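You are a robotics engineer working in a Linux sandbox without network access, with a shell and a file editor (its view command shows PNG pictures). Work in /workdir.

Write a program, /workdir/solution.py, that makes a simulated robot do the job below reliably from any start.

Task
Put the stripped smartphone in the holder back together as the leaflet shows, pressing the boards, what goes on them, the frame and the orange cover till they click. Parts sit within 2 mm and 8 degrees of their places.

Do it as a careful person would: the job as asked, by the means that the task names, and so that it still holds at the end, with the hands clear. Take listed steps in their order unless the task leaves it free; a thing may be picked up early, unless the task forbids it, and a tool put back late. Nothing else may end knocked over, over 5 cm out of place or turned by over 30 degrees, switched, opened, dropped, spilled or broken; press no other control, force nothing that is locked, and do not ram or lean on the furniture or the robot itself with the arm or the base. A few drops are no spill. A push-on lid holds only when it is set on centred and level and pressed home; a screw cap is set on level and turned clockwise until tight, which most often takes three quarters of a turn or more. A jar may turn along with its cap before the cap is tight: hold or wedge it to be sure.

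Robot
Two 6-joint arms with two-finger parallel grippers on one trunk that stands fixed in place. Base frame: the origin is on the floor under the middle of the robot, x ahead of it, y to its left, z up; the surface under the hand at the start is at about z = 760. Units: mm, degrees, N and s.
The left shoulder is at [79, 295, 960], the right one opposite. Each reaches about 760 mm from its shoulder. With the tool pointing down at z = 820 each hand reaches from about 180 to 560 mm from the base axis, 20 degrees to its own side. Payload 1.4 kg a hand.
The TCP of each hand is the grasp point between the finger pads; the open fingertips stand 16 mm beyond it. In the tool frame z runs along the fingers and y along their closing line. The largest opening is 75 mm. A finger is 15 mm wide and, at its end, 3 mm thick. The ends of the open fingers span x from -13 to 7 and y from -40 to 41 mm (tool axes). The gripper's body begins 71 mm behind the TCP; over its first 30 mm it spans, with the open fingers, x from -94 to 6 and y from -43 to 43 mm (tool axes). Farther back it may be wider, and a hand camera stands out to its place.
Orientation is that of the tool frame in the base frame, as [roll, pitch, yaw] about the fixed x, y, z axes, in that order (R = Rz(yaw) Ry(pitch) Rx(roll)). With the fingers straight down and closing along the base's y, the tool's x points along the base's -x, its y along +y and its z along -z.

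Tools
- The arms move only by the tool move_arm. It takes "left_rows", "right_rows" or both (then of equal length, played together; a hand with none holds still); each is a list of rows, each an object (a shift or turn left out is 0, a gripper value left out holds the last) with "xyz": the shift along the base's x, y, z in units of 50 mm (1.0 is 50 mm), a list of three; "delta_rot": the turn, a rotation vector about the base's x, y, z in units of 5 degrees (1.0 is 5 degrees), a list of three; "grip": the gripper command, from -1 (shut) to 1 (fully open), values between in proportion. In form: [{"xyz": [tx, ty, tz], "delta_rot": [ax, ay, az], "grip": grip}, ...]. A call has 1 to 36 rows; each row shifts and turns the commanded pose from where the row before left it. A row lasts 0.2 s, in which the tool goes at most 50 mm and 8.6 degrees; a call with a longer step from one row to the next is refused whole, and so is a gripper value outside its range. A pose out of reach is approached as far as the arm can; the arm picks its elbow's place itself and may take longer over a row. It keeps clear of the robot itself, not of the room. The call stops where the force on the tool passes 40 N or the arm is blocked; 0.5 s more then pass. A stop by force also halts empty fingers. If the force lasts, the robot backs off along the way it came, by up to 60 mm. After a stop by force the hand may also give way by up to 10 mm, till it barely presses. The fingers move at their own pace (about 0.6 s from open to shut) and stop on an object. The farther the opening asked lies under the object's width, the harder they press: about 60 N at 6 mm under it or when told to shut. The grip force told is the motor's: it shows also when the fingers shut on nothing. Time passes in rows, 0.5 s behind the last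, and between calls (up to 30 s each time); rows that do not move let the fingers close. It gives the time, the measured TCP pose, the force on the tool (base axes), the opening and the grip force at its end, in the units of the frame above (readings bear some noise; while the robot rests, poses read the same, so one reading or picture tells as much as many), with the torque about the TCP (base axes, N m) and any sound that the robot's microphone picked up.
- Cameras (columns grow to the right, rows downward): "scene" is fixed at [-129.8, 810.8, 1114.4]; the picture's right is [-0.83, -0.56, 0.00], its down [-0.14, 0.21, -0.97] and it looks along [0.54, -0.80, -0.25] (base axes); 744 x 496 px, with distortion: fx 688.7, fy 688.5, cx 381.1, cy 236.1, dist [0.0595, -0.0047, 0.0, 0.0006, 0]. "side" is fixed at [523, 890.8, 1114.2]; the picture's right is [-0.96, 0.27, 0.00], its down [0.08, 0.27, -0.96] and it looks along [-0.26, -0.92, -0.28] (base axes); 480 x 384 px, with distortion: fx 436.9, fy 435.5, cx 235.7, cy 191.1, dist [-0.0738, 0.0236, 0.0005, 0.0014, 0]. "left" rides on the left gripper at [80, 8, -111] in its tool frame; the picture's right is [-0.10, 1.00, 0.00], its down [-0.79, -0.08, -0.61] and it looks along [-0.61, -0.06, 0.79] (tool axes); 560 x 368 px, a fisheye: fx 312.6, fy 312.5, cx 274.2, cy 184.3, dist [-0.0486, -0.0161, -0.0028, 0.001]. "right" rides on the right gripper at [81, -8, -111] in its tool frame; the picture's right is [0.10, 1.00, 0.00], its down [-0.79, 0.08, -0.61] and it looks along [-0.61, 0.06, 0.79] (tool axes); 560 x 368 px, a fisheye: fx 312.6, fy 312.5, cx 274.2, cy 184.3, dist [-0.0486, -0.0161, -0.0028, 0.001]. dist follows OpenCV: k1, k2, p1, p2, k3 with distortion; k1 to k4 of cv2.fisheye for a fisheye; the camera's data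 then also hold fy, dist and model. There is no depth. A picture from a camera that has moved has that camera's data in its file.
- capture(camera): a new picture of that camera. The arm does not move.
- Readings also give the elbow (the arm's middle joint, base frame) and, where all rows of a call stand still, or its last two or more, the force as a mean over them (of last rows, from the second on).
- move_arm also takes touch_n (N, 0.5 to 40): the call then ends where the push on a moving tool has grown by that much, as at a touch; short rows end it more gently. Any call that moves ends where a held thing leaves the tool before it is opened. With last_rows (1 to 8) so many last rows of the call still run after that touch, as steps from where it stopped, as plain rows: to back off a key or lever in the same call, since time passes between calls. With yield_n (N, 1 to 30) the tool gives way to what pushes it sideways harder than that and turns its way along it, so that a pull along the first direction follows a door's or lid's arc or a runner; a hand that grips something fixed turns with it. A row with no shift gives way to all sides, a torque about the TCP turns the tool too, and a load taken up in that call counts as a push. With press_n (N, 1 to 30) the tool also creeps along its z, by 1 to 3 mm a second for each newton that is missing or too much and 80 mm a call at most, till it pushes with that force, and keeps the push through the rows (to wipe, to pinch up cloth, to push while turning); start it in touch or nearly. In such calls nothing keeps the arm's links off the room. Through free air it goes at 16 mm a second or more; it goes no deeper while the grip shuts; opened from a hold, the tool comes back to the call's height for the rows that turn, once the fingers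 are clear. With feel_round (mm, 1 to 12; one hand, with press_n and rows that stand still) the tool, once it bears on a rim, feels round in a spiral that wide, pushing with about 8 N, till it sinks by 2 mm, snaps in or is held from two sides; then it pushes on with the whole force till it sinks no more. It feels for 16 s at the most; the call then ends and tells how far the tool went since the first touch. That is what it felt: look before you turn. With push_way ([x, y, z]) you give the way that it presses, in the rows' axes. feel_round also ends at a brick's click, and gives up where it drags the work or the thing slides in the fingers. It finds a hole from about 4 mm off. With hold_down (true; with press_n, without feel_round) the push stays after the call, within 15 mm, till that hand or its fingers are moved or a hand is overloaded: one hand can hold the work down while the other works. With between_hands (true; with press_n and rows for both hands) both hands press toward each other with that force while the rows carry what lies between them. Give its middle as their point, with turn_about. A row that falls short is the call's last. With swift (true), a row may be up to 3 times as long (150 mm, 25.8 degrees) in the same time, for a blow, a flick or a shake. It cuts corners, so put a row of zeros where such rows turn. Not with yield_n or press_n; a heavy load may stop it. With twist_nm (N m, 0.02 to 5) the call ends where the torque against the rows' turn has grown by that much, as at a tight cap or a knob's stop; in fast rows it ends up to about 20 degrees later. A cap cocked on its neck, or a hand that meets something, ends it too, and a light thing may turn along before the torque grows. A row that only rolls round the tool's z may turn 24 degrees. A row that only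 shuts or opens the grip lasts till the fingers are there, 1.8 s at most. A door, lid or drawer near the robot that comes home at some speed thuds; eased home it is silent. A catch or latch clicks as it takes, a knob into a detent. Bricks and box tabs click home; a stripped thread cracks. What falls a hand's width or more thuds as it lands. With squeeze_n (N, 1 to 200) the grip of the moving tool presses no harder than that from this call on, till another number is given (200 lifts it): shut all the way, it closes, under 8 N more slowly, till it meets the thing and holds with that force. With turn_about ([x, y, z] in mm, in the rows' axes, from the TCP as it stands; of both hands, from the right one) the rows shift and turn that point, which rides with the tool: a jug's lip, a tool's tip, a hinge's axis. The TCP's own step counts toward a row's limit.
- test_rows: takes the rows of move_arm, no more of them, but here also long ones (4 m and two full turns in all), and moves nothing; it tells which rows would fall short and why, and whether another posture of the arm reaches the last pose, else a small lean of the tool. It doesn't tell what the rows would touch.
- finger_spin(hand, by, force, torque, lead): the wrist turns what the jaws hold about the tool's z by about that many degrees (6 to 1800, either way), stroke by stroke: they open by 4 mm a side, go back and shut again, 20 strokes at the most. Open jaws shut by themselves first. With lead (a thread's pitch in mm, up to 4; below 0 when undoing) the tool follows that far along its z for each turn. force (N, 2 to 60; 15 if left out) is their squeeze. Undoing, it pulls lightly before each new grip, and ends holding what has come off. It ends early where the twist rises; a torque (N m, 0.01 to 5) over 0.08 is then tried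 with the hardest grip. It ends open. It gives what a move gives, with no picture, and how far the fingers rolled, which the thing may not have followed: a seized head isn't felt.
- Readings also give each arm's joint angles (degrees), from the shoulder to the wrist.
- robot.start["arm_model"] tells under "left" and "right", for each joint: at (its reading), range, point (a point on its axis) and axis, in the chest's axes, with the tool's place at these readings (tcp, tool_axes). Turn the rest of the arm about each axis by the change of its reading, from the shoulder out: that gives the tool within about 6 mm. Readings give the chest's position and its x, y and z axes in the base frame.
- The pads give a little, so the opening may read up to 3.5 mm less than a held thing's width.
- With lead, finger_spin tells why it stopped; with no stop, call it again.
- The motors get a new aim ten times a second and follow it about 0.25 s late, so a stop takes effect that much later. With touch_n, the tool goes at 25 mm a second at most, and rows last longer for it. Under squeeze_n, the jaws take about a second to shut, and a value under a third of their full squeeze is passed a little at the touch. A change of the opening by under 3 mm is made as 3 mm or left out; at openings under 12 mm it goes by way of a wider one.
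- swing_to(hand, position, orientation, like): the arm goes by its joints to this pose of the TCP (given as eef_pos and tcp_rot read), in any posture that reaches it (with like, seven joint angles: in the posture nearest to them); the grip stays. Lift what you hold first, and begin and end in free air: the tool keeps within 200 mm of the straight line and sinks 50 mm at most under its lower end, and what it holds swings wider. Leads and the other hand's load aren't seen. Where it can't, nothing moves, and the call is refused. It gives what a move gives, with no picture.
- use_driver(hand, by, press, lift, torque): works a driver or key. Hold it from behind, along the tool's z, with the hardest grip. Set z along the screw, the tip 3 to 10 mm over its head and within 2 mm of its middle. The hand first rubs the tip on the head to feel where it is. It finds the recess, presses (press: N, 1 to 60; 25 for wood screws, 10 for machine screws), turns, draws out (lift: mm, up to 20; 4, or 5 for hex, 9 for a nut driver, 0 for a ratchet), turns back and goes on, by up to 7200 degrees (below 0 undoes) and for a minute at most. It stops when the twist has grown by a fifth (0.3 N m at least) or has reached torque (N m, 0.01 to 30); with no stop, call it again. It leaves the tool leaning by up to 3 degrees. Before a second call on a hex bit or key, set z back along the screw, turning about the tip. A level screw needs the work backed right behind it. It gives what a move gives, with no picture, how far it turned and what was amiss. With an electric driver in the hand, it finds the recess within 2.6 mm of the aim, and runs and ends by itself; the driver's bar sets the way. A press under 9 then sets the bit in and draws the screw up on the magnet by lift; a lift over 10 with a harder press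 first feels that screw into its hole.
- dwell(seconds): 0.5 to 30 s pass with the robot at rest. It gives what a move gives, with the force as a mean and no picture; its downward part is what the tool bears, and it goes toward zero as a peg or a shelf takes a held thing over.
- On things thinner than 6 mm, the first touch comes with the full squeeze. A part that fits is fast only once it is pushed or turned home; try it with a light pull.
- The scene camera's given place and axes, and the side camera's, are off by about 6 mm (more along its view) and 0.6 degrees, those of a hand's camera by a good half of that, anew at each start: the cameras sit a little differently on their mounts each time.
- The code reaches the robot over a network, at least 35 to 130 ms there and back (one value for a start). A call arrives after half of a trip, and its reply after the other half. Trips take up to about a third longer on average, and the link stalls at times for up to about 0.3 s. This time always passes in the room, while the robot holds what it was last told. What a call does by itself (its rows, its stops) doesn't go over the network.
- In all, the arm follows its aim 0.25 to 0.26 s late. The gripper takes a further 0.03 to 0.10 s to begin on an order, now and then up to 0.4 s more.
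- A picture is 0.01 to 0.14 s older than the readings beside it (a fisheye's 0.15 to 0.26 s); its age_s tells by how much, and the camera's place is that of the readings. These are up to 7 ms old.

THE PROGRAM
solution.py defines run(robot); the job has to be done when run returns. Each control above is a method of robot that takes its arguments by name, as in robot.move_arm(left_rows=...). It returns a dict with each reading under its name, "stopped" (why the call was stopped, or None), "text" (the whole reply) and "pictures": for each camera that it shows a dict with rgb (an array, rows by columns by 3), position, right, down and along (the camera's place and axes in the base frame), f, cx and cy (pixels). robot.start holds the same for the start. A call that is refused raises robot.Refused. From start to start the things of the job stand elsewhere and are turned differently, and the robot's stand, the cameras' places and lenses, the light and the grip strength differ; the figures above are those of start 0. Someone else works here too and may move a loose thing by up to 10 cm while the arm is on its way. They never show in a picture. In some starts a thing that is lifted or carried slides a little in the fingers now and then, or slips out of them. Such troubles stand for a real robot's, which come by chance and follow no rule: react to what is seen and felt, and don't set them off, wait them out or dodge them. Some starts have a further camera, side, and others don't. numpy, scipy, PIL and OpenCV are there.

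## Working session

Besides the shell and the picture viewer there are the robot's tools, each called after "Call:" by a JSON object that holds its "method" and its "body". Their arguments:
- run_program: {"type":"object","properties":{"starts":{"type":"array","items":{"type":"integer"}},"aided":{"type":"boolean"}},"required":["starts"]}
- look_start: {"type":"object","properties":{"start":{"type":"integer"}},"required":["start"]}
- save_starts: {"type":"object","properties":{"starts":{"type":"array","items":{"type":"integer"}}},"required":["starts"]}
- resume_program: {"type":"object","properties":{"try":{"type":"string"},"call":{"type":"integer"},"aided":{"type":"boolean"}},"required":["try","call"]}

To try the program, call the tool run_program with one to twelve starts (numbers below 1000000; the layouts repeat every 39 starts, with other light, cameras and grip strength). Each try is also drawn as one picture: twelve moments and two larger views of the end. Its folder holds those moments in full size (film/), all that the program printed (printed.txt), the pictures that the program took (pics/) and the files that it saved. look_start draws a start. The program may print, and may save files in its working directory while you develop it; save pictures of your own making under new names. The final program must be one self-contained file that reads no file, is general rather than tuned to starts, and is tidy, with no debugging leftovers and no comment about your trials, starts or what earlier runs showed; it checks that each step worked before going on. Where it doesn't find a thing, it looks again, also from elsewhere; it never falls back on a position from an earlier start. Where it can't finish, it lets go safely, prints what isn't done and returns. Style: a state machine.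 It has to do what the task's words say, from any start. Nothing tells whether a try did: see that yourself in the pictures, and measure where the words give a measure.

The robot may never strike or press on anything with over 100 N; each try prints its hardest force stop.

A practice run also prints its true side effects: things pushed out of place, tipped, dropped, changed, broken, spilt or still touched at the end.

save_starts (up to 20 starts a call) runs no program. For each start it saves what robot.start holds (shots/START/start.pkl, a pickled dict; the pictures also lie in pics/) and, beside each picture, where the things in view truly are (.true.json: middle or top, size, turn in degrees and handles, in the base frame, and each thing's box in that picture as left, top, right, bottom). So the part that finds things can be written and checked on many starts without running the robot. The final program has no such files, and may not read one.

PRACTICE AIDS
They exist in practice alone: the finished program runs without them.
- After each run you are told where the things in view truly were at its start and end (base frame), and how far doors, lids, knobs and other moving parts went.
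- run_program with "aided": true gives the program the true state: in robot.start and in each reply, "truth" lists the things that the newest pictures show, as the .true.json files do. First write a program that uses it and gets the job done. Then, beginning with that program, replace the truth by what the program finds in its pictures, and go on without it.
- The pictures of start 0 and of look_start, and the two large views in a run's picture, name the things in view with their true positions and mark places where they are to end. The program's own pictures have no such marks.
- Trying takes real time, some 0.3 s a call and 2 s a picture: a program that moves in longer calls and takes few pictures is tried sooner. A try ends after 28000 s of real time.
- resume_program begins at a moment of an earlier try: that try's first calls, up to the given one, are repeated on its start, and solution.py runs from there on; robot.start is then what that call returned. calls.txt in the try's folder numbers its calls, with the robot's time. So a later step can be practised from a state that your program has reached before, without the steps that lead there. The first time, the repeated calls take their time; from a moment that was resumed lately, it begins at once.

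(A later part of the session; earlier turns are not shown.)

```bash
cd /workdir; cat dev/src/40_arm* dev/src/50_grasp*
```

```text
# ---------------------------------------------------------------- an arm

class Trouble(Exception):
    """A step that didn't go as planned."""


class Dropped(Trouble):
    """The part has left the fingers."""


class Chain:
    """An arm's joints as its motors reckon them, in the base frame."""

    def __init__(self, start, name):
        model = start["arm_model"][name]
        chest = pose(np.array(start["chest axes"]).T, start["chest position"])
        self.used = [i for i, (low, high) in enumerate(model["range"]) if high > low]
        self.zero = np.array(model["at"])[self.used] * DEG
        self.limits = np.array(model["range"])[self.used].T * DEG
        self.points = apply(chest, model["point"])[self.used]
        self.axes = unit(np.array(model["axis"]) @ chest[:3, :3].T)[self.used]
        self.tool = chest @ pose(np.array(model["tool_axes"]).T, model["tcp"])
        self.tool[:3, :3] = Rotation.from_matrix(self.tool[:3, :3]).as_matrix()

    def forward(self, q):
        """The tool's pose and its Jacobian."""
        rotation, place, axes, points = np.eye(3), np.zeros(3), [], []
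        for axis, point, angle in zip(self.axes, self.points, q - self.zero):
            axes.append(rotation @ axis)
            points.append(rotation @ point + place)
            rotation = rotation @ spin(axis, angle)
            place = points[-1] - rotation @ point
        tool = pose(rotation, place) @ self.tool
        a, r = np.array(axes).T, (tool[:3, 3] - np.array(points)).T
        return tool, np.array([a[1] * r[2] - a[2] * r[1], a[2] * r[0] - a[0] * r[2], a[0] * r[1] - a[1] * r[0], *a])

    def guess(self, goal):
        """Rough joint angles for a pose; None where the arm is too short for it."""
        upper, fore = np.linalg.norm(np.diff(self.points[1:4], axis=0), axis=1)
        shoulder = self.points[1] - self.points[0]
        x, y, z = apply(goal, WRIST) - self.points[0]
        bearing = math.atan2(y, x)
        pitch = math.atan2(goal[0, 2] * math.cos(bearing) + goal[1, 2] * math.sin(bearing), -goal[2, 2])
        out = math.hypot(x, y) - math.hypot(*shoulder[:2]) - WRIST_LINK * math.sin(pitch)
        up = z - shoulder[2] + WRIST_LINK * math.cos(pitch)
        span = math.hypot(out, up)
        if span > upper + fore + 2:
            return None
        bend = max(0.25, 2 * math.acos(min(1.0, span / (upper + fore))))
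        raised = math.atan2(out, up) - bend / 2
        roll = (math.atan2(-goal[0, 1], goal[1, 1]) - bearing + math.pi) % (2 * math.pi) - math.pi
        return np.array([bearing * self.axes[0, 2], raised, bend + 0.25, math.pi - pitch - raised - bend - 0.25,
                         math.pi / 2, roll * self.axes[5, 2]])

    def solve(self, goal, q, margin=0.0):
        """Joint angles for a pose, sought from q on; None where it is out of reach."""
        weights, last = np.array([1, 1, 1, 200, 200, 200.0]), math.inf
        for count in range(60):
            tool, jacobian = self.forward(q)
            miss = miss_between(tool, goal) * weights
            size = np.linalg.norm(miss)
            if size < 0.01:
                return q
            if count > 8 and size > 0.97 * last:
                break
            a, last = jacobian * weights[:, None], size
            change = np.linalg.solve(a.T @ a + np.eye(6) * (0.1 + 5 * size), a.T @ miss)
            q = np.clip(q + change * min(1, 0.5 / np.abs(change).max()), self.limits[0] + margin, self.limits[1] - margin)
        return None


class Arm:
    """One arm with its hand and camera. Poses are those of the true hand, in the mat frame.

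    A Kalman filter learns from each picture of the bench how the true hand differs from the
    readings: the base's pose, joint offsets, sag, the tool's seat and the joints' passing play.
    """

    BASE, OFFSET, SAG, SEAT, PLAY = slice(0, 6), slice(6, 12), slice(12, 15), slice(15, 21), slice(21, 27)
    PLAY_SPREAD = np.array([0.16, 0.1, 0.12, 0.24, 0.2, 0.2]) * DEG
    KICK = np.array([0.3, 1.2, 0.7, 0.3, 0.3, 0.6]) * DEG       # a passing push of the aim that overcomes friction
    LEAST = np.array([0.03, 0.04, 0.08, 0.08, 0.08, 0.2]) * DEG     # smaller steps aren't worth a kick
    STIFFNESS = np.array([80, 80, 80, 10, 10, 10.0]) * 1000     # N mm a radian

    def __init__(self, robot, name):
        self.robot, self.name = robot, name
        self.side = 1 if name == "left" else -1
        self.chain = Chain(robot.start, name)
        self.gripped = None     # the opening at which the fingers hold a part
        self.clicked = False
        self.read(robot.start)
        self.aim = self.q.copy()
        self.mount = inverse(self.reading) @ View(robot.start["pictures"][name]).camera
        self.base = np.eye(4)
        self.state = np.zeros(27)
        self.state[[4, 7]] = -0.8 * DEG, 0.65 * DEG
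        self.spread = np.diag(np.concatenate([
            [20, 30, 5, 0.5 * DEG, 0.5 * DEG, 3 * DEG], np.array([1, 1, 1.5, 2.5, 2.5, 2.5]) * DEG,
            np.full(3, 0.7 * DEG), [0.5, 0.5, 0.5, 0.25 * DEG, 0.25 * DEG, 0.25 * DEG], self.PLAY_SPREAD]) ** 2)
        self.seen_at = self.q.copy()
        self.kick = self.KICK.copy()
        self.load = np.zeros(6)     # the part of the aim that makes the hand press
        self.rest = self.chain.solve(hand_pose((270, 340 * self.side, 1000), 10 * self.side), self.q)

    # -- where the hand is

    def read(self, reply):
        self.reply = reply
        angles = Rotation.from_euler("xyz", reply[self.name + "_tcp_rot"], degrees=True)
        self.reading = pose(angles.as_matrix(), reply[self.name + "_eef_pos"])
        joints = np.array(reply[self.name + "_joint angles"])[self.chain.used] * DEG
        tool, jacobian = self.chain.forward(joints)
        weights = np.repeat([1 / 0.04, 1 / (0.035 * DEG)], 3)
        slopes = jacobian * weights[:, None]
        self.q = joints + np.linalg.solve(slopes.T @ slopes + np.eye(6) / (0.05 * DEG) ** 2,
                                          slopes.T @ (weights * miss_between(tool, self.reading)))
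        self.force = np.array(reply.get(self.name + "_mean force", reply[self.name + "_force"]))
        self.opening, self.squeeze = reply[self.name + "_width"], reply[self.name + "_grasp_force"]
        self.clicked |= "snap" in str(reply.get("heard"))

    def slack(self, q, state):
        """True joint angles less the read ones."""
        slack = state[self.OFFSET] + state[self.PLAY]
        slack[1:4] += state[self.SAG] * [math.sin(q[1]) + math.sin(q[1] + q[2]) - 1.5,
                                        math.sin(q[1] + q[2]) - 0.8, math.cos(q[1] + q[2] + q[3]) + 0.9]
        return slack

    def hand_at(self, q, state=None):
        state = self.state if state is None else state
        tool = self.chain.forward(q + self.slack(q, state))[0]
        return from_twist(state[self.BASE]) @ self.base @ tool @ from_twist(state[self.SEAT])

    @property
    def hand(self):
        return self.hand_at(self.q)

    @property
    def shoulder(self):
        return apply(self.base, self.chain.points[0])

    def joints_for(self, hand, near=None, margin=2.0):
        """The readings at which the true hand has this pose, or None."""
        tool = inverse(from_twist(self.state[self.BASE]) @ self.base) @ hand @ inverse(from_twist(self.state[self.SEAT]))
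        guess = self.chain.guess(tool)
        q = None if guess is None else self.chain.solve(tool, guess if near is None else near, -4 * DEG)
        if q is None:
            return None
        q = q - self.slack(q, self.state)
        low, high = self.chain.limits
        return q if np.all(q > low + margin * DEG) and np.all(q < high - margin * DEG) else None

    def capture(self):
        """A picture from the hand's camera, with the readings that belong to it."""
        view = View(self.robot.capture(camera=self.name)["pictures"][self.name])
        view.q, view.opening = self.q, self.opening
        return view

    def inside(self, view):
        """A view as one of the hand's own frame, for looking at what the fingers hold."""
        view = copy.copy(view)
        view.camera = self.mount
        view.hide_hand(self.mount, 1)
        return view

    def locate(self, view, edges, cargo=()):
        """Finds the bench in a picture, learns from it, and gives the view its true camera pose."""
        if self.load.any():     # a hand that presses is bent, and teaches nothing
            known = self.state.copy(), self.spread.copy(), self.seen_at, self.load
            self.load = np.zeros(6)
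            self.spread[self.PLAY, self.PLAY] += np.diag((2 * self.PLAY_SPREAD) ** 2)
            self.locate(view, edges, cargo)
            self.state, self.spread, self.seen_at, self.load = known
            return view
        kept = np.ones(27)
        kept[self.PLAY] = 0.9 * np.exp(-np.abs(view.q - self.seen_at) / (1.5 * DEG))
        self.state, self.spread, self.seen_at = self.state * kept, self.spread * np.outer(kept, kept), view.q
        self.spread[self.PLAY, self.PLAY] += np.diag((1 - kept[self.PLAY] ** 2) * self.PLAY_SPREAD ** 2)
        hand = self.hand_at(view.q)
        view.camera = hand @ self.mount
        view.hide_hand(self.mount, 3, cargo)
        slopes = np.array([to_twist(hand @ inverse(self.hand_at(view.q, self.state + nudge))) / 1e-4
                           for nudge in 1e-4 * np.eye(27)]).T
        information = np.linalg.inv(slopes @ self.spread @ slopes.T)
        fit = fit_edges([(view, edges)], np.eye(4), information, (6, 4, 2.5, 1.5))
        if fit.share < 0.5 or np.trace(np.linalg.inv(information)[:3, :3]) > 10 ** 2:
            tries = [fit_edges([(view, edges)], guess, information, (10, 7, 4, 2.5, 1.5), np.eye(4))
                     for guess in find_bench(view)]
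            fit = max([fit] + tries, key=lambda f: f.matched)
        view.fit = fit      # dev
        if fit.matched > 40 and fit.share > 0.3:
            gain = self.spread @ slopes.T @ information
            self.state = self.state + gain @ to_twist(fit.pose)
            self.spread = self.spread - gain @ (np.linalg.inv(information) - np.linalg.inv(fit.information)) @ gain.T
            self.spread = (self.spread + self.spread.T) / 2
            view.camera = inverse(fit.pose) @ view.camera
            left = inverse(self.hand_at(view.q)) @ view.camera @ inverse(self.mount)
            self.state[self.SEAT] = to_twist(from_twist(self.state[self.SEAT]) @ left)
        view.hand = view.camera @ inverse(self.mount)
        return view

    def find_mount(self, views):
        """Learns from the fingers' outlines how the camera truly sits on the hand."""
        for view in views:
            view.camera = np.eye(4)
        sights = [(view, moved(finger_edges(view.opening), inverse(self.mount))) for view in views]
        tries = [fit_edges(sights, shift(x, y), certainty((2, 2, 4), 0.2), (8, 5, 3, 2, 1.5), np.eye(4))
                 for x in (-3, 0, 3) for y in (-3, 0, 3)]
        fit = max(tries, key=lambda f: f.matched)
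        self.mount = self.mount @ inverse(fit.pose)
        return fit

    # -- room

    def clearance(self, hand, opening=FULL_OPENING):
        """How far the hand's body keeps from the bench, the leaflet and the robot's stand."""
        hull = apply(hand, HAND_HULL)
        near_holder = np.all(np.abs(hull[:, :2]) < np.array(HOLDER[:2]) + 30, axis=1)
        gaps = [(hull[:, 2] - np.where(near_holder, 32, 14)).min()]
        hull = np.vstack([hull, apply(hand, finger_corners(opening, 1)), apply(hand, finger_corners(opening, -1))])
        aside = np.maximum(LEAFLET_SPAN[0] - hull[:, 1], hull[:, 1] - LEAFLET_SPAN[1]) - 25
        gaps.append(np.maximum((hull - LEAFLET_FOOT) @ LEAFLET_NORMAL, aside).min())
        hull = apply(inverse(self.base), hull)
        gaps.append(np.maximum(hull[:, 0] - STAND_FRONT, hull[:, 2] - STAND_TOP).min() - 10)
        gaps.append(np.linalg.norm(np.abs(hull[:, :2]) - np.abs(self.chain.points[0, :2]), axis=1).min() - PILLAR)
        return min(gaps)

    def reach(self, hand, opening=FULL_OPENING, near=None):
        """Joint angles for a pose that leaves the hand room, or None."""
        return self.joints_for(hand, near) if self.clearance(hand, opening) > 3 else None

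    def above(self, q):
        """Postures that lead from this one up to the travelling height."""
        hand, postures = self.hand_at(q), []
        inward = unit((self.shoulder - hand[:3, 3]) * [1, 1, 0])
        while hand[2, 3] < TRAVEL_Z - 1:
            rise = min(TRAVEL_Z - hand[2, 3], 25.0)
            for draw in (0, 0.3, 0.7, 1.5):
                higher = shift(*(rise * (UP + draw * inward))) @ hand
                found = self.joints_for(higher, postures[-1] if postures else q, 0.5)
                if found is not None and found[2] > min(q[2], 14 * DEG) - DEG:
                    break
            else:
                break
            hand = higher
            postures.append(found)
        return postures

    def passable(self, start, end):
        ends = [self.hand_at(start), self.hand_at(end)]
        hands = [self.hand_at(start + (end - start) * part) for part in np.linspace(0, 1, 14)[1:-1]]
        return (min(map(self.clearance, hands)) > min(15, *(self.clearance(hand) - 3 for hand in ends))
                and min(hand[2, 3] for hand in hands) > min(TRAVEL_Z, *(hand[2, 3] for hand in ends)) - 8)

    def route(self, end):
        """Postures that lead to a goal over everything on the bench."""
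        out, back = [self.aim] + self.above(self.aim), [end] + self.above(end)
        ways = [[]]
        for part in (0.3, 0.6, 1.0):
            ways.append([q + part * (self.rest - q) * [0, 1, 1, 1, 1, 0] for q in (out[-1], back[-1])])
        for way in ways:
            stops = [out[-1]] + way + [back[-1]]
            if all(self.passable(a, b) for a, b in zip(stops, stops[1:])):
                break
        return out[1:] + way + back[::-1]

    # -- moving

    def rows(self, path):
        tools = [self.chain.forward(q)[0] for q in [self.aim, *path]]
        return [{"xyz": ((b[:3, 3] - a[:3, 3]) / 50).tolist(),
                 "delta_rot": (to_vector(b[:3, :3] @ a[:3, :3].T) / (5 * DEG)).tolist()}
                for a, b in zip(tools, tools[1:])]

    def play(self, path, opening=None, **options):
        """Sends joint angles as rows."""
        rows = self.rows(path)
        if opening is not None:
            rows[0]["grip"] = float(np.clip(2 * opening / FULL_OPENING - 1, -1, 1))
        for chunk in np.array_split(rows, math.ceil(len(rows) / 36)):
            self.read(self.robot.move_arm(**{self.name + "_rows": list(chunk)}, **options))
            if self.reply["stopped"]:
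                self.aim, self.load = self.q.copy(), np.zeros(6)
            if self.gripped and (self.opening < self.gripped - 2.5 or self.squeeze < 8 or "left the tool" in str(self.reply["stopped"])):
                self.aim, self.gripped = self.q.copy(), None
                raise Dropped("the part slipped out of the fingers")
            if self.reply["stopped"]:
                return False
        self.aim = np.array(path[-1])
        return True

    def ramp(self, stops, speed=35.0, start=None):
        """Joint angles from the aim through these postures, in steps that a row can make."""
        path = []
        for start, end in zip([self.aim if start is None else start] + stops, stops):
            knots = [self.chain.forward(start + (end - start) * part)[0] for part in np.linspace(0, 1, 7)]
            steps = np.array([apart(a, b) for a, b in zip(knots, knots[1:])])
            count = max(1, math.ceil(6.3 * (steps / (speed, min(7.5, speed))).max()))
            path += [start + (end - start) * i / count for i in range(1, count + 1)]
        return path

    def travel(self, end, opening=None):
        """Goes to a posture through free air."""
        if end is None:
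            raise Trouble(f"the {self.name} arm doesn't reach that far")
        for _ in range(3):
            path = self.ramp(self.route(end))
            way = np.sign(end - ([self.aim] + path)[max(len(path) - 3, 0)])
            went = self.play(path + [end + 0.7 * way * self.kick, end], opening)
            if went and np.all(np.array(apart(self.hand, self.hand_at(end))) < (14, 3)):
                return
            self.aim = self.q.copy()
        raise Trouble(f"the {self.name} arm can't get to its goal")

    def slopes(self, point, q):
        """How a point of the hand moves, and the hand turns, with each joint."""
        jacobian = np.kron(np.eye(2), self.base[:3, :3]) @ self.chain.forward(q + self.slack(q, self.state))[1]
        jacobian[:3] += np.cross(jacobian[3:].T, self.hand_at(q)[:3, :3] @ point).T
        return jacobian

    def step(self, stops, speed=12.0, opening=None, first=()):
        """Moves through these postures, with a kick that frees the joints from friction."""
        end = stops[-1]
        change = end - ([self.q] + stops)[-2]
        way = np.sign(change) * (np.abs(change) > self.LEAST)
        path = self.ramp([*first, *(q + way * self.kick for q in self.ramp(stops, speed, self.q))])
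        if not self.play(path + [end, end], opening):
            raise Trouble(f"the {self.name} hand met something")

    def line(self, goal, point=TIP):
        """Postures that carry a point of the hand straight to where it is in a pose."""
        start, stops = self.hand @ shift(*point), [self.q]
        miss = miss_between(start, goal @ shift(*point))
        count = math.ceil(max(np.linalg.norm(miss[:3]) / 12, np.linalg.norm(miss[3:]) / (3 * DEG), 0.1))
        for part in np.arange(1, count + 1) / count:
            there = pose(from_vector(part * miss[3:]) @ start[:3, :3], start[:3, 3] + part * miss[:3])
            stops.append(self.joints_for(there @ shift(*-point), stops[-1], 1.0))
            if stops[-1] is None:
                raise Trouble(f"the {self.name} arm doesn't reach that far")
        return stops[1:]

    def glide(self, goal, point=TIP, speed=12.0, opening=None):
        self.aim = self.q.copy()
        self.step(self.line(goal, point), speed, opening)

    def servo(self, goal, mm, degrees=1.0, point=TIP, tries=10):
        """Brings a point of the hand to where it is in a pose near by; tells whether it got within the tolerance."""
        tolerance = np.concatenate([np.broadcast_to(mm, 3), np.broadcast_to(degrees, 3) * DEG])
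        weights = tolerance[:3].min() / tolerance
        for count in range(tries + 1):
            miss = miss_between(self.hand @ shift(*point), goal @ shift(*point))
            self.aim = self.q.copy()
            self.count = count      # dev
            if np.abs(miss / tolerance).max() < 1 + max(count - tries / 2, 0) / tries:
                return True
            if count == tries:
                return False
            if np.linalg.norm(miss[:3]) > 5 or np.linalg.norm(miss[3:]) > 2.5 * DEG:
                self.glide(goal, point)
                continue
            slopes = self.slopes(point, self.q) * weights[:, None]
            reluctance = np.diag(np.array([0.2, 0.3, 1, 0.6, 1, 0.8]) * (1 if count else 0.3) / DEG) ** 2
            change = np.linalg.solve(slopes.T @ slopes + reluctance, slopes.T @ (weights * miss))
            before = self.q
            self.step([self.aim + change * (0.7 if count else 0.9)])
            made, asked = (self.q - before) * np.sign(change), np.abs(change) > 1.5 * self.LEAST
            self.kick *= np.where(asked & (made < 0.2 * np.abs(change)), 1.08, 1)
            self.kick *= np.where(asked & (made > 1.5 * np.abs(change) + self.LEAST), 0.88, 1)
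            self.kick = np.clip(self.kick, 0.6 * self.KICK, 1.7 * self.KICK)

    def land(self, drop, early, point=TIP):
        """Goes straight down onto what lies this far below, or up to so much higher, and stays lightly on it."""
        self.aim, start = self.q.copy(), apply(self.hand, point)[2]
        self.step(self.line(shift(z=-drop - 3.5) @ self.hand, point), 3.0)
        for _ in range(3):
            if start - apply(self.hand, point)[2] < drop - early:       # friction has held the arm up
                self.play([self.aim + self.line(shift(z=-2) @ self.hand, point)[-1] - self.q] * 2)
        self.load = self.aim - self.q

    def bear(self, forces, point=TIP, stops=None):
        """Presses with these forces in turn at a point of the hand, which meanwhile passes through postures."""
        anchor, path = self.aim - self.load - self.q, []
        for force, q in zip(forces, stops or [self.q] * len(forces)):
            self.load = self.slopes(point, q)[:3].T @ force / self.STIFFNESS
            path.append(anchor + q + self.load)
        if not self.play(self.ramp(path) + path[-1:]):
            raise Trouble(f"the {self.name} hand met something")

    def lift(self, rise):
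        """Stops pressing and rises, straight or, where the arm is too short for that, towards the shoulder."""
        self.load = np.zeros(6)
        inward = unit((self.shoulder - self.hand[:3, 3]) * [1, 1, 0])
        goals = [shift(*(rise * (UP + draw * inward))) @ self.hand for draw in (0, 0.3, 0.8)]
        goal = next((goal for goal in goals if self.joints_for(goal, self.q, 1.0) is not None), goals[0])
        self.step(self.line(goal), 8, None, self.ramp([self.q]) + [self.q])

    def grip(self, opening, squeeze):
        self.gripped = None
        self.play([self.aim] * (2 + min(5, int(abs(opening - self.opening) / 3))), opening, squeeze_n=squeeze)

    def park(self):
        if np.abs(self.q - self.rest).max() > 3 * DEG:
            self.travel(self.rest)


# ---------------------------------------------------------------- grasps

def finger_points(opening):
    """Points over the lower ends of both fingers."""
    zs, backs, thicks = np.array(FINGER_SECTIONS)[::-1].T
    rows = []
    for z in TIP_Z - np.array([0, 1.5, 3, 5, 7.5, 10, 14, 18, 23, 29, 36]):
        back, thick = np.interp(z, zs, backs), np.interp(z, zs, thicks)
        rows += itertools.product(np.linspace(back, TIP_HALF, 7), opening / 2 + np.linspace(0, thick, 3), [z])
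    return np.vstack([rows, np.array(rows) * [1, -1, 1]])


def tip_corners(opening):
    return np.array(list(itertools.product((-TIP_HALF, TIP_HALF), np.outer((-1, 1), opening / 2 + np.array([0, TIP_THICK])).flat,
                                           [TIP_Z])))


def gap_to(points, obstacles):
    """The least distance of points from blocks, given as (pose, [low corners, high corners]) pairs."""
    gap = math.inf
    for placed, blocks in obstacles:
        local = apply(inverse(placed), points)[:, None]
        beyond = np.maximum(blocks[:, 0] - local, local - blocks[:, 1])
        gap = min(gap, (np.linalg.norm(np.maximum(beyond, 0), axis=2) + np.minimum(beyond.max(2), 0)).min())
    return gap


@dataclass
class Grasp:
    grip: Grip
    hand: np.ndarray        # in the part's frame
    cost: float
    bearing: float
    lean: float
    laying: tuple = None    # the hand's leans as it lets go of the part, and once the part has settled


def make_grasps(part, grip, bearing, lean, floors):
    """Ways to lay the pads on a grip's faces: the fullest one, and some to either side of it.

    The floors are pairs of an upward direction in the part's frame and the height over the part's
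    lowest point that the fingertips have to keep in it.
    """
    attitude, along = hand_pose((0, 0, 0), bearing, lean), np.eye(3)[1 - grip.axis]
    half = np.array([grip.length / 2, np.ptp(grip.z) / 2])
    middle = np.array([*grip.middle, np.mean(grip.z)])
    basis = np.array([along, UP])
    slides = np.unique(np.round(np.r_[np.arange(-9, 9.1, 1.0), np.linspace(-0.7, 0.7, 5) * half[0]]))
    places = np.array(list(itertools.product(slides, np.arange(-7.5, 7.6, 0.25))))
    origins = middle + places @ basis - TIP_Z * attitude[:3, 2]
    corners = apply(attitude, tip_corners(grip.width))
    kept = np.all([origins @ up + (corners @ up).min() >= (part.corners @ up).min() + height for up, height in floors], 0)
    origins, places = origins[kept], places[kept]
    counts = np.array([math.ceil(2 * half[0]), 7])
    face = (np.indices(counts).reshape(2, -1).T + 0.5) / counts * 2 * half - half
    x, _, z = np.moveaxis((middle + face @ basis - origins[:, None]) @ attitude[:3, :3], 2, 0)
    inside = np.clip(np.minimum.reduce([TIP_Z - z, TIP_HALF - x, 0.75 * (x + TIP_HALF) + 0.66 * (TIP_Z - z)]) / 0.8 + 0.5, 0, 1)
    areas = inside.mean(1) * 4 * half.prod()
    off = np.abs(inside @ face[:, 0]) / (inside.sum(1) + 1e-6)
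    merits = np.sqrt(np.minimum(areas, 45)) - 3 * off / max(half[0], 6) + 0.02 * origins[:, 2]
    merits[areas < 2.3] = -math.inf
    grasps = []
    while len(grasps) < 5 and np.isfinite(merits).any():
        best = merits.argmax()
        grasps.append(Grasp(grip, shift(*origins[best]) @ attitude, grip.cost - merits[best], bearing, lean))
        merits[np.abs(places[:, 0] - places[best, 0]) < max(1.9, 0.3 * half[0])] = -math.inf
    return [grasp for grasp in grasps if grasp.cost < grasps[0].cost + 2.5]


BEARINGS = ((90, -90), (0, 180))      # of a hand that closes along a part's x, or along its y
LEAN_LIMITS = (-33, 40)


@functools.cache
def upright_grasps(part):
    """The grasps with which a part can be set on its seat."""
    return [grasp for grip in part.grips for bearing in BEARINGS[grip.axis] for lean in (-30, -15, 0, 10, 20, 30, 38)
            for grasp in make_grasps(part, grip, bearing, lean, [(UP, grip.floor)])]


def quarter_turns(placed):
    """How many quarter turns a part is from upright."""
    return round(math.acos(np.clip(placed[2, 2], -1, 1)) / (90 * DEG))


@functools.cache
def moving_grasps(part, up):
    """Grasps for laying a part down elsewhere, on the same face or a quarter turn nearer to upright."""
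    grasps = []
    for grip in part.grips:
        floor = 1.0 if part.small else grip.floor
        for bearing in BEARINGS[grip.axis] if abs(up[grip.axis]) < 0.5 else ():
            x, _, z = apply(turn("z", -bearing), up)
            lies = math.atan2(-x, z) / DEG
            face = 90 * round(lies / 90)
            ends = {face, 0} if abs(face) < 180 else {face, face - 90, face + 90}
            for end, lean in itertools.product(ends, (LEAN_LIMITS[0], -15, 0, 15, 30, LEAN_LIMITS[1])):
                settled = lies + lean - end
                laid = float(np.clip(settled, *LEAN_LIMITS))
                if abs(settled - laid) < 22:
                    later_up = (turn("z", bearing) @ turn("y", laid - lies - lean))[:3, 2]
                    found = make_grasps(part, grip, bearing, lies + lean, [(np.array(up), floor), (later_up, floor)])
                    extra = abs(settled - laid) / 8 + (abs(lean) + abs(laid)) / 50
                    grasps += [replace(g, cost=g.cost + extra, laying=(laid, settled)) for g in found[:1 if part.small else 3]]
    return sorted(grasps, key=lambda grasp: grasp.cost)
```

```bash
cd /workdir; cat dev/src/60_plan*
```

```text
# ---------------------------------------------------------------- what lies where

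def block(x0, x1, y0, y1, z0, z1):
    return np.array([[x0, y0, z0], [x1, y1, z1]], float)


GROUND = np.array([block(*MAT, -20, 0), block(TABLE_EDGE, 600, -900, 900, -40, TABLE_Z)])
HOLDER_BLOCKS = np.array([block(-HOLDER[0], HOLDER[0], -HOLDER[1], HOLDER[1], 0, HOLDER[2]), KNOB_CORNERS[[0, -1]],
                          block(-29.5, 29.5, -70, 70, 0, FLOOR_Z), *[block(*jaw, 0, JAW_Z) for jaw in JAWS]])


class Bench:
    """What is known of the parts' places."""

    def __init__(self):
        self.parts = make_parts()
        self.poses = {}
        self.stands = {}        # where parts were found on their stands
        self.seated = []
        self.holder = np.eye(4)

    def seat(self, part):
        return (self.seat(part.on) if part.on else self.holder) @ part.seat

    def note(self, part, placed):
        if part.on_stand:       # it is laid out the way round in which it goes in
            placed = min((placed @ symmetry for symmetry in part.turns()), key=lambda p: abs(heading(p)))
            if abs(placed[2, 3] - STAND_Z) < 1:
                self.stands[part] = placed
        self.poses[part] = placed

    def obstacles(self, without, near):
        """The things about a place that the fingers may meet."""
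        things = [(np.eye(4), GROUND), (self.holder, HOLDER_BLOCKS)]
        for part, placed in self.stands.items():
            x, y = np.maximum(part.half - 2.5, 3)
            things.append((placed, np.array([block(-x, x, -y, y, -STAND_Z, -0.5)])))
        things += [(placed, part.blocks) for part, placed in self.poses.items() if part is not without]
        reach = 75 + without.radius / 2
        return things[:2] + [(placed, blocks) for placed, blocks in things[2:]
                             if np.linalg.norm(placed[:2, 3] - near[:2]) < np.abs(blocks[..., :2]).max() + reach]


# ---------------------------------------------------------------- planning

CORNERS = np.array([(1, 1), (1, -1), (-1, 1), (-1, -1)], float)
HOVER = 22.0


def shortfall(part):
    """How far within its seat's corner a part's low corner is set down."""
    return {Guide.POCKET: np.minimum(2.6, 0.52 * part.half), Guide.LID: np.full(2, -1.9), Guide.NOTHING: np.zeros(2)}[part.guide]


def entry(part, way):
    """A part's pose over its seat, tipped so that one corner dips in a little way off its own corner of the seat."""
    if part.guide is Guide.POCKET:
        tilt = np.clip(1.1 / (2 * part.half - shortfall(part)), np.minimum(2.6 * DEG, 1.6 / part.half), 8 * DEG)
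    else:
        tilt = np.array([4.0, 0.9]) * DEG * (part.guide is Guide.LID)
    corner = way * part.half
    tipped = pose(from_vector(np.array([-way[1] * tilt[1], way[0] * tilt[0], 0])))
    return shift(*(corner - way * shortfall(part))) @ tipped @ shift(*-corner)


def strain(q):
    """How badly a posture suits fine work."""
    return math.inf if q is None or q[2] < 16 * DEG else (max(0, 60 - q[2] / DEG) / 16) ** 2


@dataclass
class Hold:
    """An arm's way to hold a part."""
    arm: Arm
    grasp: Grasp
    cost: float
    ways: list = None       # the corners by which it can then go into its seat, best first
    turned: np.ndarray = None       # the pose of the part as it is to be picked
    opening: float = 0.0
    laid: np.ndarray = None     # the part's pose where it is let go, if it is not to go to its seat
    settled: np.ndarray = None      # and after that

    @property
    def kind(self):
        return self.arm.name, self.grasp.grip.axis, self.grasp.bearing, round(self.grasp.lean / 10)


class Planner:
    """Chooses how to get one part to its seat, if need be by way of other places on the mat."""

    def __init__(self, bench, arms, part):
        self.bench, self.arms, self.part = bench, arms, part
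        self.failures = Counter()
        self.holds = self.seat_holds()

    def seat_holds(self):
        """The holds with which the part can be put into its seat, best first."""
        part, goal, holds = self.part, self.bench.seat(self.part), []
        things = self.bench.obstacles(part, goal[:3, 3])[2:] if part.guide is not Guide.LID else []
        for grasp, arm in itertools.product(upright_grasps(part), self.arms):
            width = grasp.grip.width
            q = arm.reach(goal @ grasp.hand, width + 4)
            if strain(q) == math.inf or arm.reach(shift(z=part.rim + 10) @ goal @ grasp.hand, width + 4, q) is None:
                continue
            room = gap_to(apply(goal @ grasp.hand, finger_points(width + 3)), things)
            ways = []
            for way in CORNERS:
                tipped = shift(z=0.8) @ goal @ entry(part, way)
                cost = strain(arm.reach(shift(z=part.rim + 3) @ tipped @ grasp.hand, width, q))
                if cost < math.inf:
                    gap = min(gap_to(apply(tipped @ grasp.hand, finger_points(width)), things),
                              gap_to(apply(tipped, part.skirt), things) + 0.7)
                    ways.append((cost + 2 * max(0, 1.5 - gap), len(ways), way))
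            ways = sorted(ways)[:2] + [w for w in sorted(ways)[2:] if w[0] < min(ways)[0] + 2]
            if ways and room > -1:
                cost = grasp.cost + abs(grasp.lean) / 25 + strain(q) / 2 + np.mean([w[0] for w in ways[:2]])
                holds.append(Hold(arm, grasp, cost + 2 * max(0, 1 - room) + 2 * (len(ways) < 2), [w[2] for w in ways]))
        return sorted(holds, key=lambda hold: hold.cost)

    def blame(self, hold):
        """Makes a hold that has failed, and those like it, dearer."""
        self.failures[hold.kind] += 1
        self.holds = sorted((replace(h, cost=h.cost + 1.5 * (h.kind == hold.kind)) for h in self.holds), key=lambda h: h.cost)

    def pick_cost(self, hold, placed, things=None):
        """What it costs to take the part as it lies with a hold, and how wide to open for it."""
        hand, width = placed @ hold.grasp.hand, hold.grasp.grip.width
        q = hold.arm.reach(hand, width + 10)
        if strain(q) == math.inf or hold.arm.reach(shift(z=HOVER) @ hand, width + 10, q) is None:
            return math.inf, 0
        things, best = things or self.bench.obstacles(self.part, placed[:3, 3]), (math.inf, 0)
        for spare in (10, 7, 4):
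            opening = min(width + spare, FULL_OPENING)
            gap = gap_to(apply(hand, finger_points(opening)), things)
            best = min(best, (math.inf if gap < 0.2 else strain(q) + (10 - spare) / 4 + 1.5 * max(0, 1.4 - gap), opening))
            if gap > 1.4:
                break
        return best

    def picks(self, holds, placed, margin=0.0):
        """Those of these sorted holds that take the part as it lies, best first, down to a margin behind the best."""
        things, picks, least = self.bench.obstacles(self.part, placed[:3, 3]), [], math.inf
        for hold in holds:
            if hold.cost > least + margin:
                break
            for symmetry in [np.eye(4)] if self.part.on_stand or hold.grasp.laying else self.part.turns():
                cost, opening = self.pick_cost(hold, placed @ symmetry, things)
                if cost < math.inf:
                    picks.append(replace(hold, cost=hold.cost + cost, turned=placed @ symmetry, opening=opening))
                    least = min(least, picks[-1].cost)
        return sorted(picks, key=lambda pick: pick.cost)

    def moves(self, placed):
        """Holds for laying the part down elsewhere, each with the quarter turns that it leaves to do."""
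        moves = []
        for grasp, arm in itertools.product(moving_grasps(self.part, tuple(np.round(placed[2, :3], 2))), self.arms):
            hold = Hold(arm, grasp, grasp.cost)
            left = quarter_turns(hand_pose((0, 0, 0), 0, grasp.laying[1]) @ inverse(grasp.hand))
            moves.append((replace(hold, cost=hold.cost + 1.5 * self.failures[hold.kind]), left))
        return sorted(moves, key=lambda move: move[0].cost)

    def prospect(self, placed):
        """What it costs to go on from a pose."""
        turns = quarter_turns(placed)
        holds = [hold for hold, left in self.moves(placed) if left < turns] if turns else self.holds[:16]
        picks = self.picks(holds, placed)
        return 20 * turns + (picks[0].cost if picks else 16)

    def free_places(self):
        """Handy places on the mat with room for the part: for either arm, and for both."""
        part, places = self.part, []
        grid = np.array(list(itertools.product(range(-170, 60, 20), range(-300, 301, 20), [3])), float)
        room = np.array([min(over_mat(at) + 6, gap_to(at[None], self.bench.obstacles(part, at)[1:])) for at in grid])
        cramped = np.where(room < min(part.half) + 12, math.inf, np.maximum(0, part.radius + 22 - room) * (4 if part.small else 2))
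        spans = [np.abs(np.linalg.norm((grid - arm.shoulder)[:, :2], axis=1) - 380) for arm in self.arms]
        for costs in (np.max(spans, axis=0), *spans):
            costs = costs + cramped + 0.1 * np.abs(grid[:, 1])
            for _ in range(2):
                for place in places:
                    costs[np.linalg.norm(grid - place, axis=1) < 45] = math.inf
                if costs.min() < math.inf:
                    places.append(grid[costs.argmin()])
        return places

    def lay_down(self, picks):
        """The best of these holds and places for laying the part down, or None."""
        part, best, prospects = self.part, None, {}
        for index, place in enumerate(self.free_places()):
            things = self.bench.obstacles(part, place)
            for pick, bearing in itertools.product(picks, range(0, 360, 30)):
                laid, settled = (resting(part, hand_pose((0, 0, 0), bearing, lean) @ inverse(pick.grasp.hand), place, 0.0)
                                 for lean in pick.grasp.laying or [pick.grasp.lean] * 2)
                key = index, tuple(np.round(settled[:3, :3], 1).flat)
                if best and pick.cost + prospects.get(key, -8) > best.cost:
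                    continue
                outline = apply(settled, part.skirt[::3])
                if over_mat(outline).min() < 2 or gap_to(outline, things[1:]) < 5:
                    continue
                cost, opening = self.pick_cost(pick, laid, things)
                if cost < math.inf:
                    if key not in prospects:
                        prospects[key] = self.prospect(settled)
                    cost += pick.cost + prospects[key]
                    if not best or cost < best.cost:
                        best = replace(pick, cost=cost, laid=laid, settled=settled)
        return best

    def next_move(self, aside=False):
        """How to pick the part where it lies, and where to take it; None if there is no way."""
        placed = self.bench.poses[self.part]
        level = placed[2, 2] > math.cos((7 if self.part.small else 10) * DEG)
        direct = self.picks(self.holds, placed)[:1] if level and not aside else []
        if direct and direct[0].cost < self.holds[0].cost + 3.5:
            return direct[0]
        moves, picks = self.moves(placed), []
        for turns in range(3):
            found = self.picks([hold for hold, left in moves if left == turns], placed, 4)
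            picks += list({pick.kind: pick for pick in found[::-1]}.values())[::-1][:6]
        staged = self.lay_down(picks)
        if direct and (not staged or direct[0].cost < staged.cost + 7):
            return direct[0]
        return staged

    def press_pose(self, placed):
        """The arm, and the pose of its hand, for pressing the part with the fingertips."""
        part, options = self.part, []
        things = self.bench.obstacles(part, placed[:3, 3])[2:] if part.guide is not Guide.LID else []
        top = max(s.z[1] for s in part.shapes if s.solid and s.covers(np.array([part.press_at + [0, part.press_opening / 2]]), 1)[0])
        for arm, bearing, lean in itertools.product(self.arms, (0, 180) if part.press_opening else range(0, 360, 30),
                                                    (-15, 0, 10, 20, 30, 38)):
            point = TIP + [np.sign(lean) * TIP_HALF, 0, 0]
            hand = placed @ hand_pose((*part.press_at, top), bearing, lean) @ shift(*-point)
            q = arm.reach(shift(z=8) @ hand, part.press_opening)
            if strain(q) < math.inf:
                gap = gap_to(apply(hand, finger_points(part.press_opening)), things)
                cost = strain(q) + abs(lean) / 25 + 2 * max(0, 1.5 - gap) + np.ptp(q - arm.q) / 4
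                options.append((cost, len(options), arm, hand, point))
        return min(options)[2:] if options else None


def viewpoints(arms, point, height):
    """Postures from which a hand's camera sees a point well, each with its cost and the way to the camera."""
    found = []
    for arm, swing, lean in itertools.product(arms, (0, -35, 35, -70, 70, -100, 100), (-20, 0, 15, 30, 40)):
        out = point - arm.shoulder
        hand = hand_pose(point, math.atan2(out[1], out[0]) / DEG + swing, lean) @ shift(-10, 0, -48)
        hand = shift(z=max(0, height + 14 - apply(hand, tip_corners(FULL_OPENING))[:, 2].min())) @ hand
        q = arm.reach(hand)
        if strain(q) < math.inf:
            sight = unit(apply(hand, arm.mount[:3, 3]) - point)
            found.append((strain(q) / 8 + np.abs(q - arm.q).max() / 2 + 4 * max(0, 0.7 - sight[2]), arm, q, sight))
    return found
```

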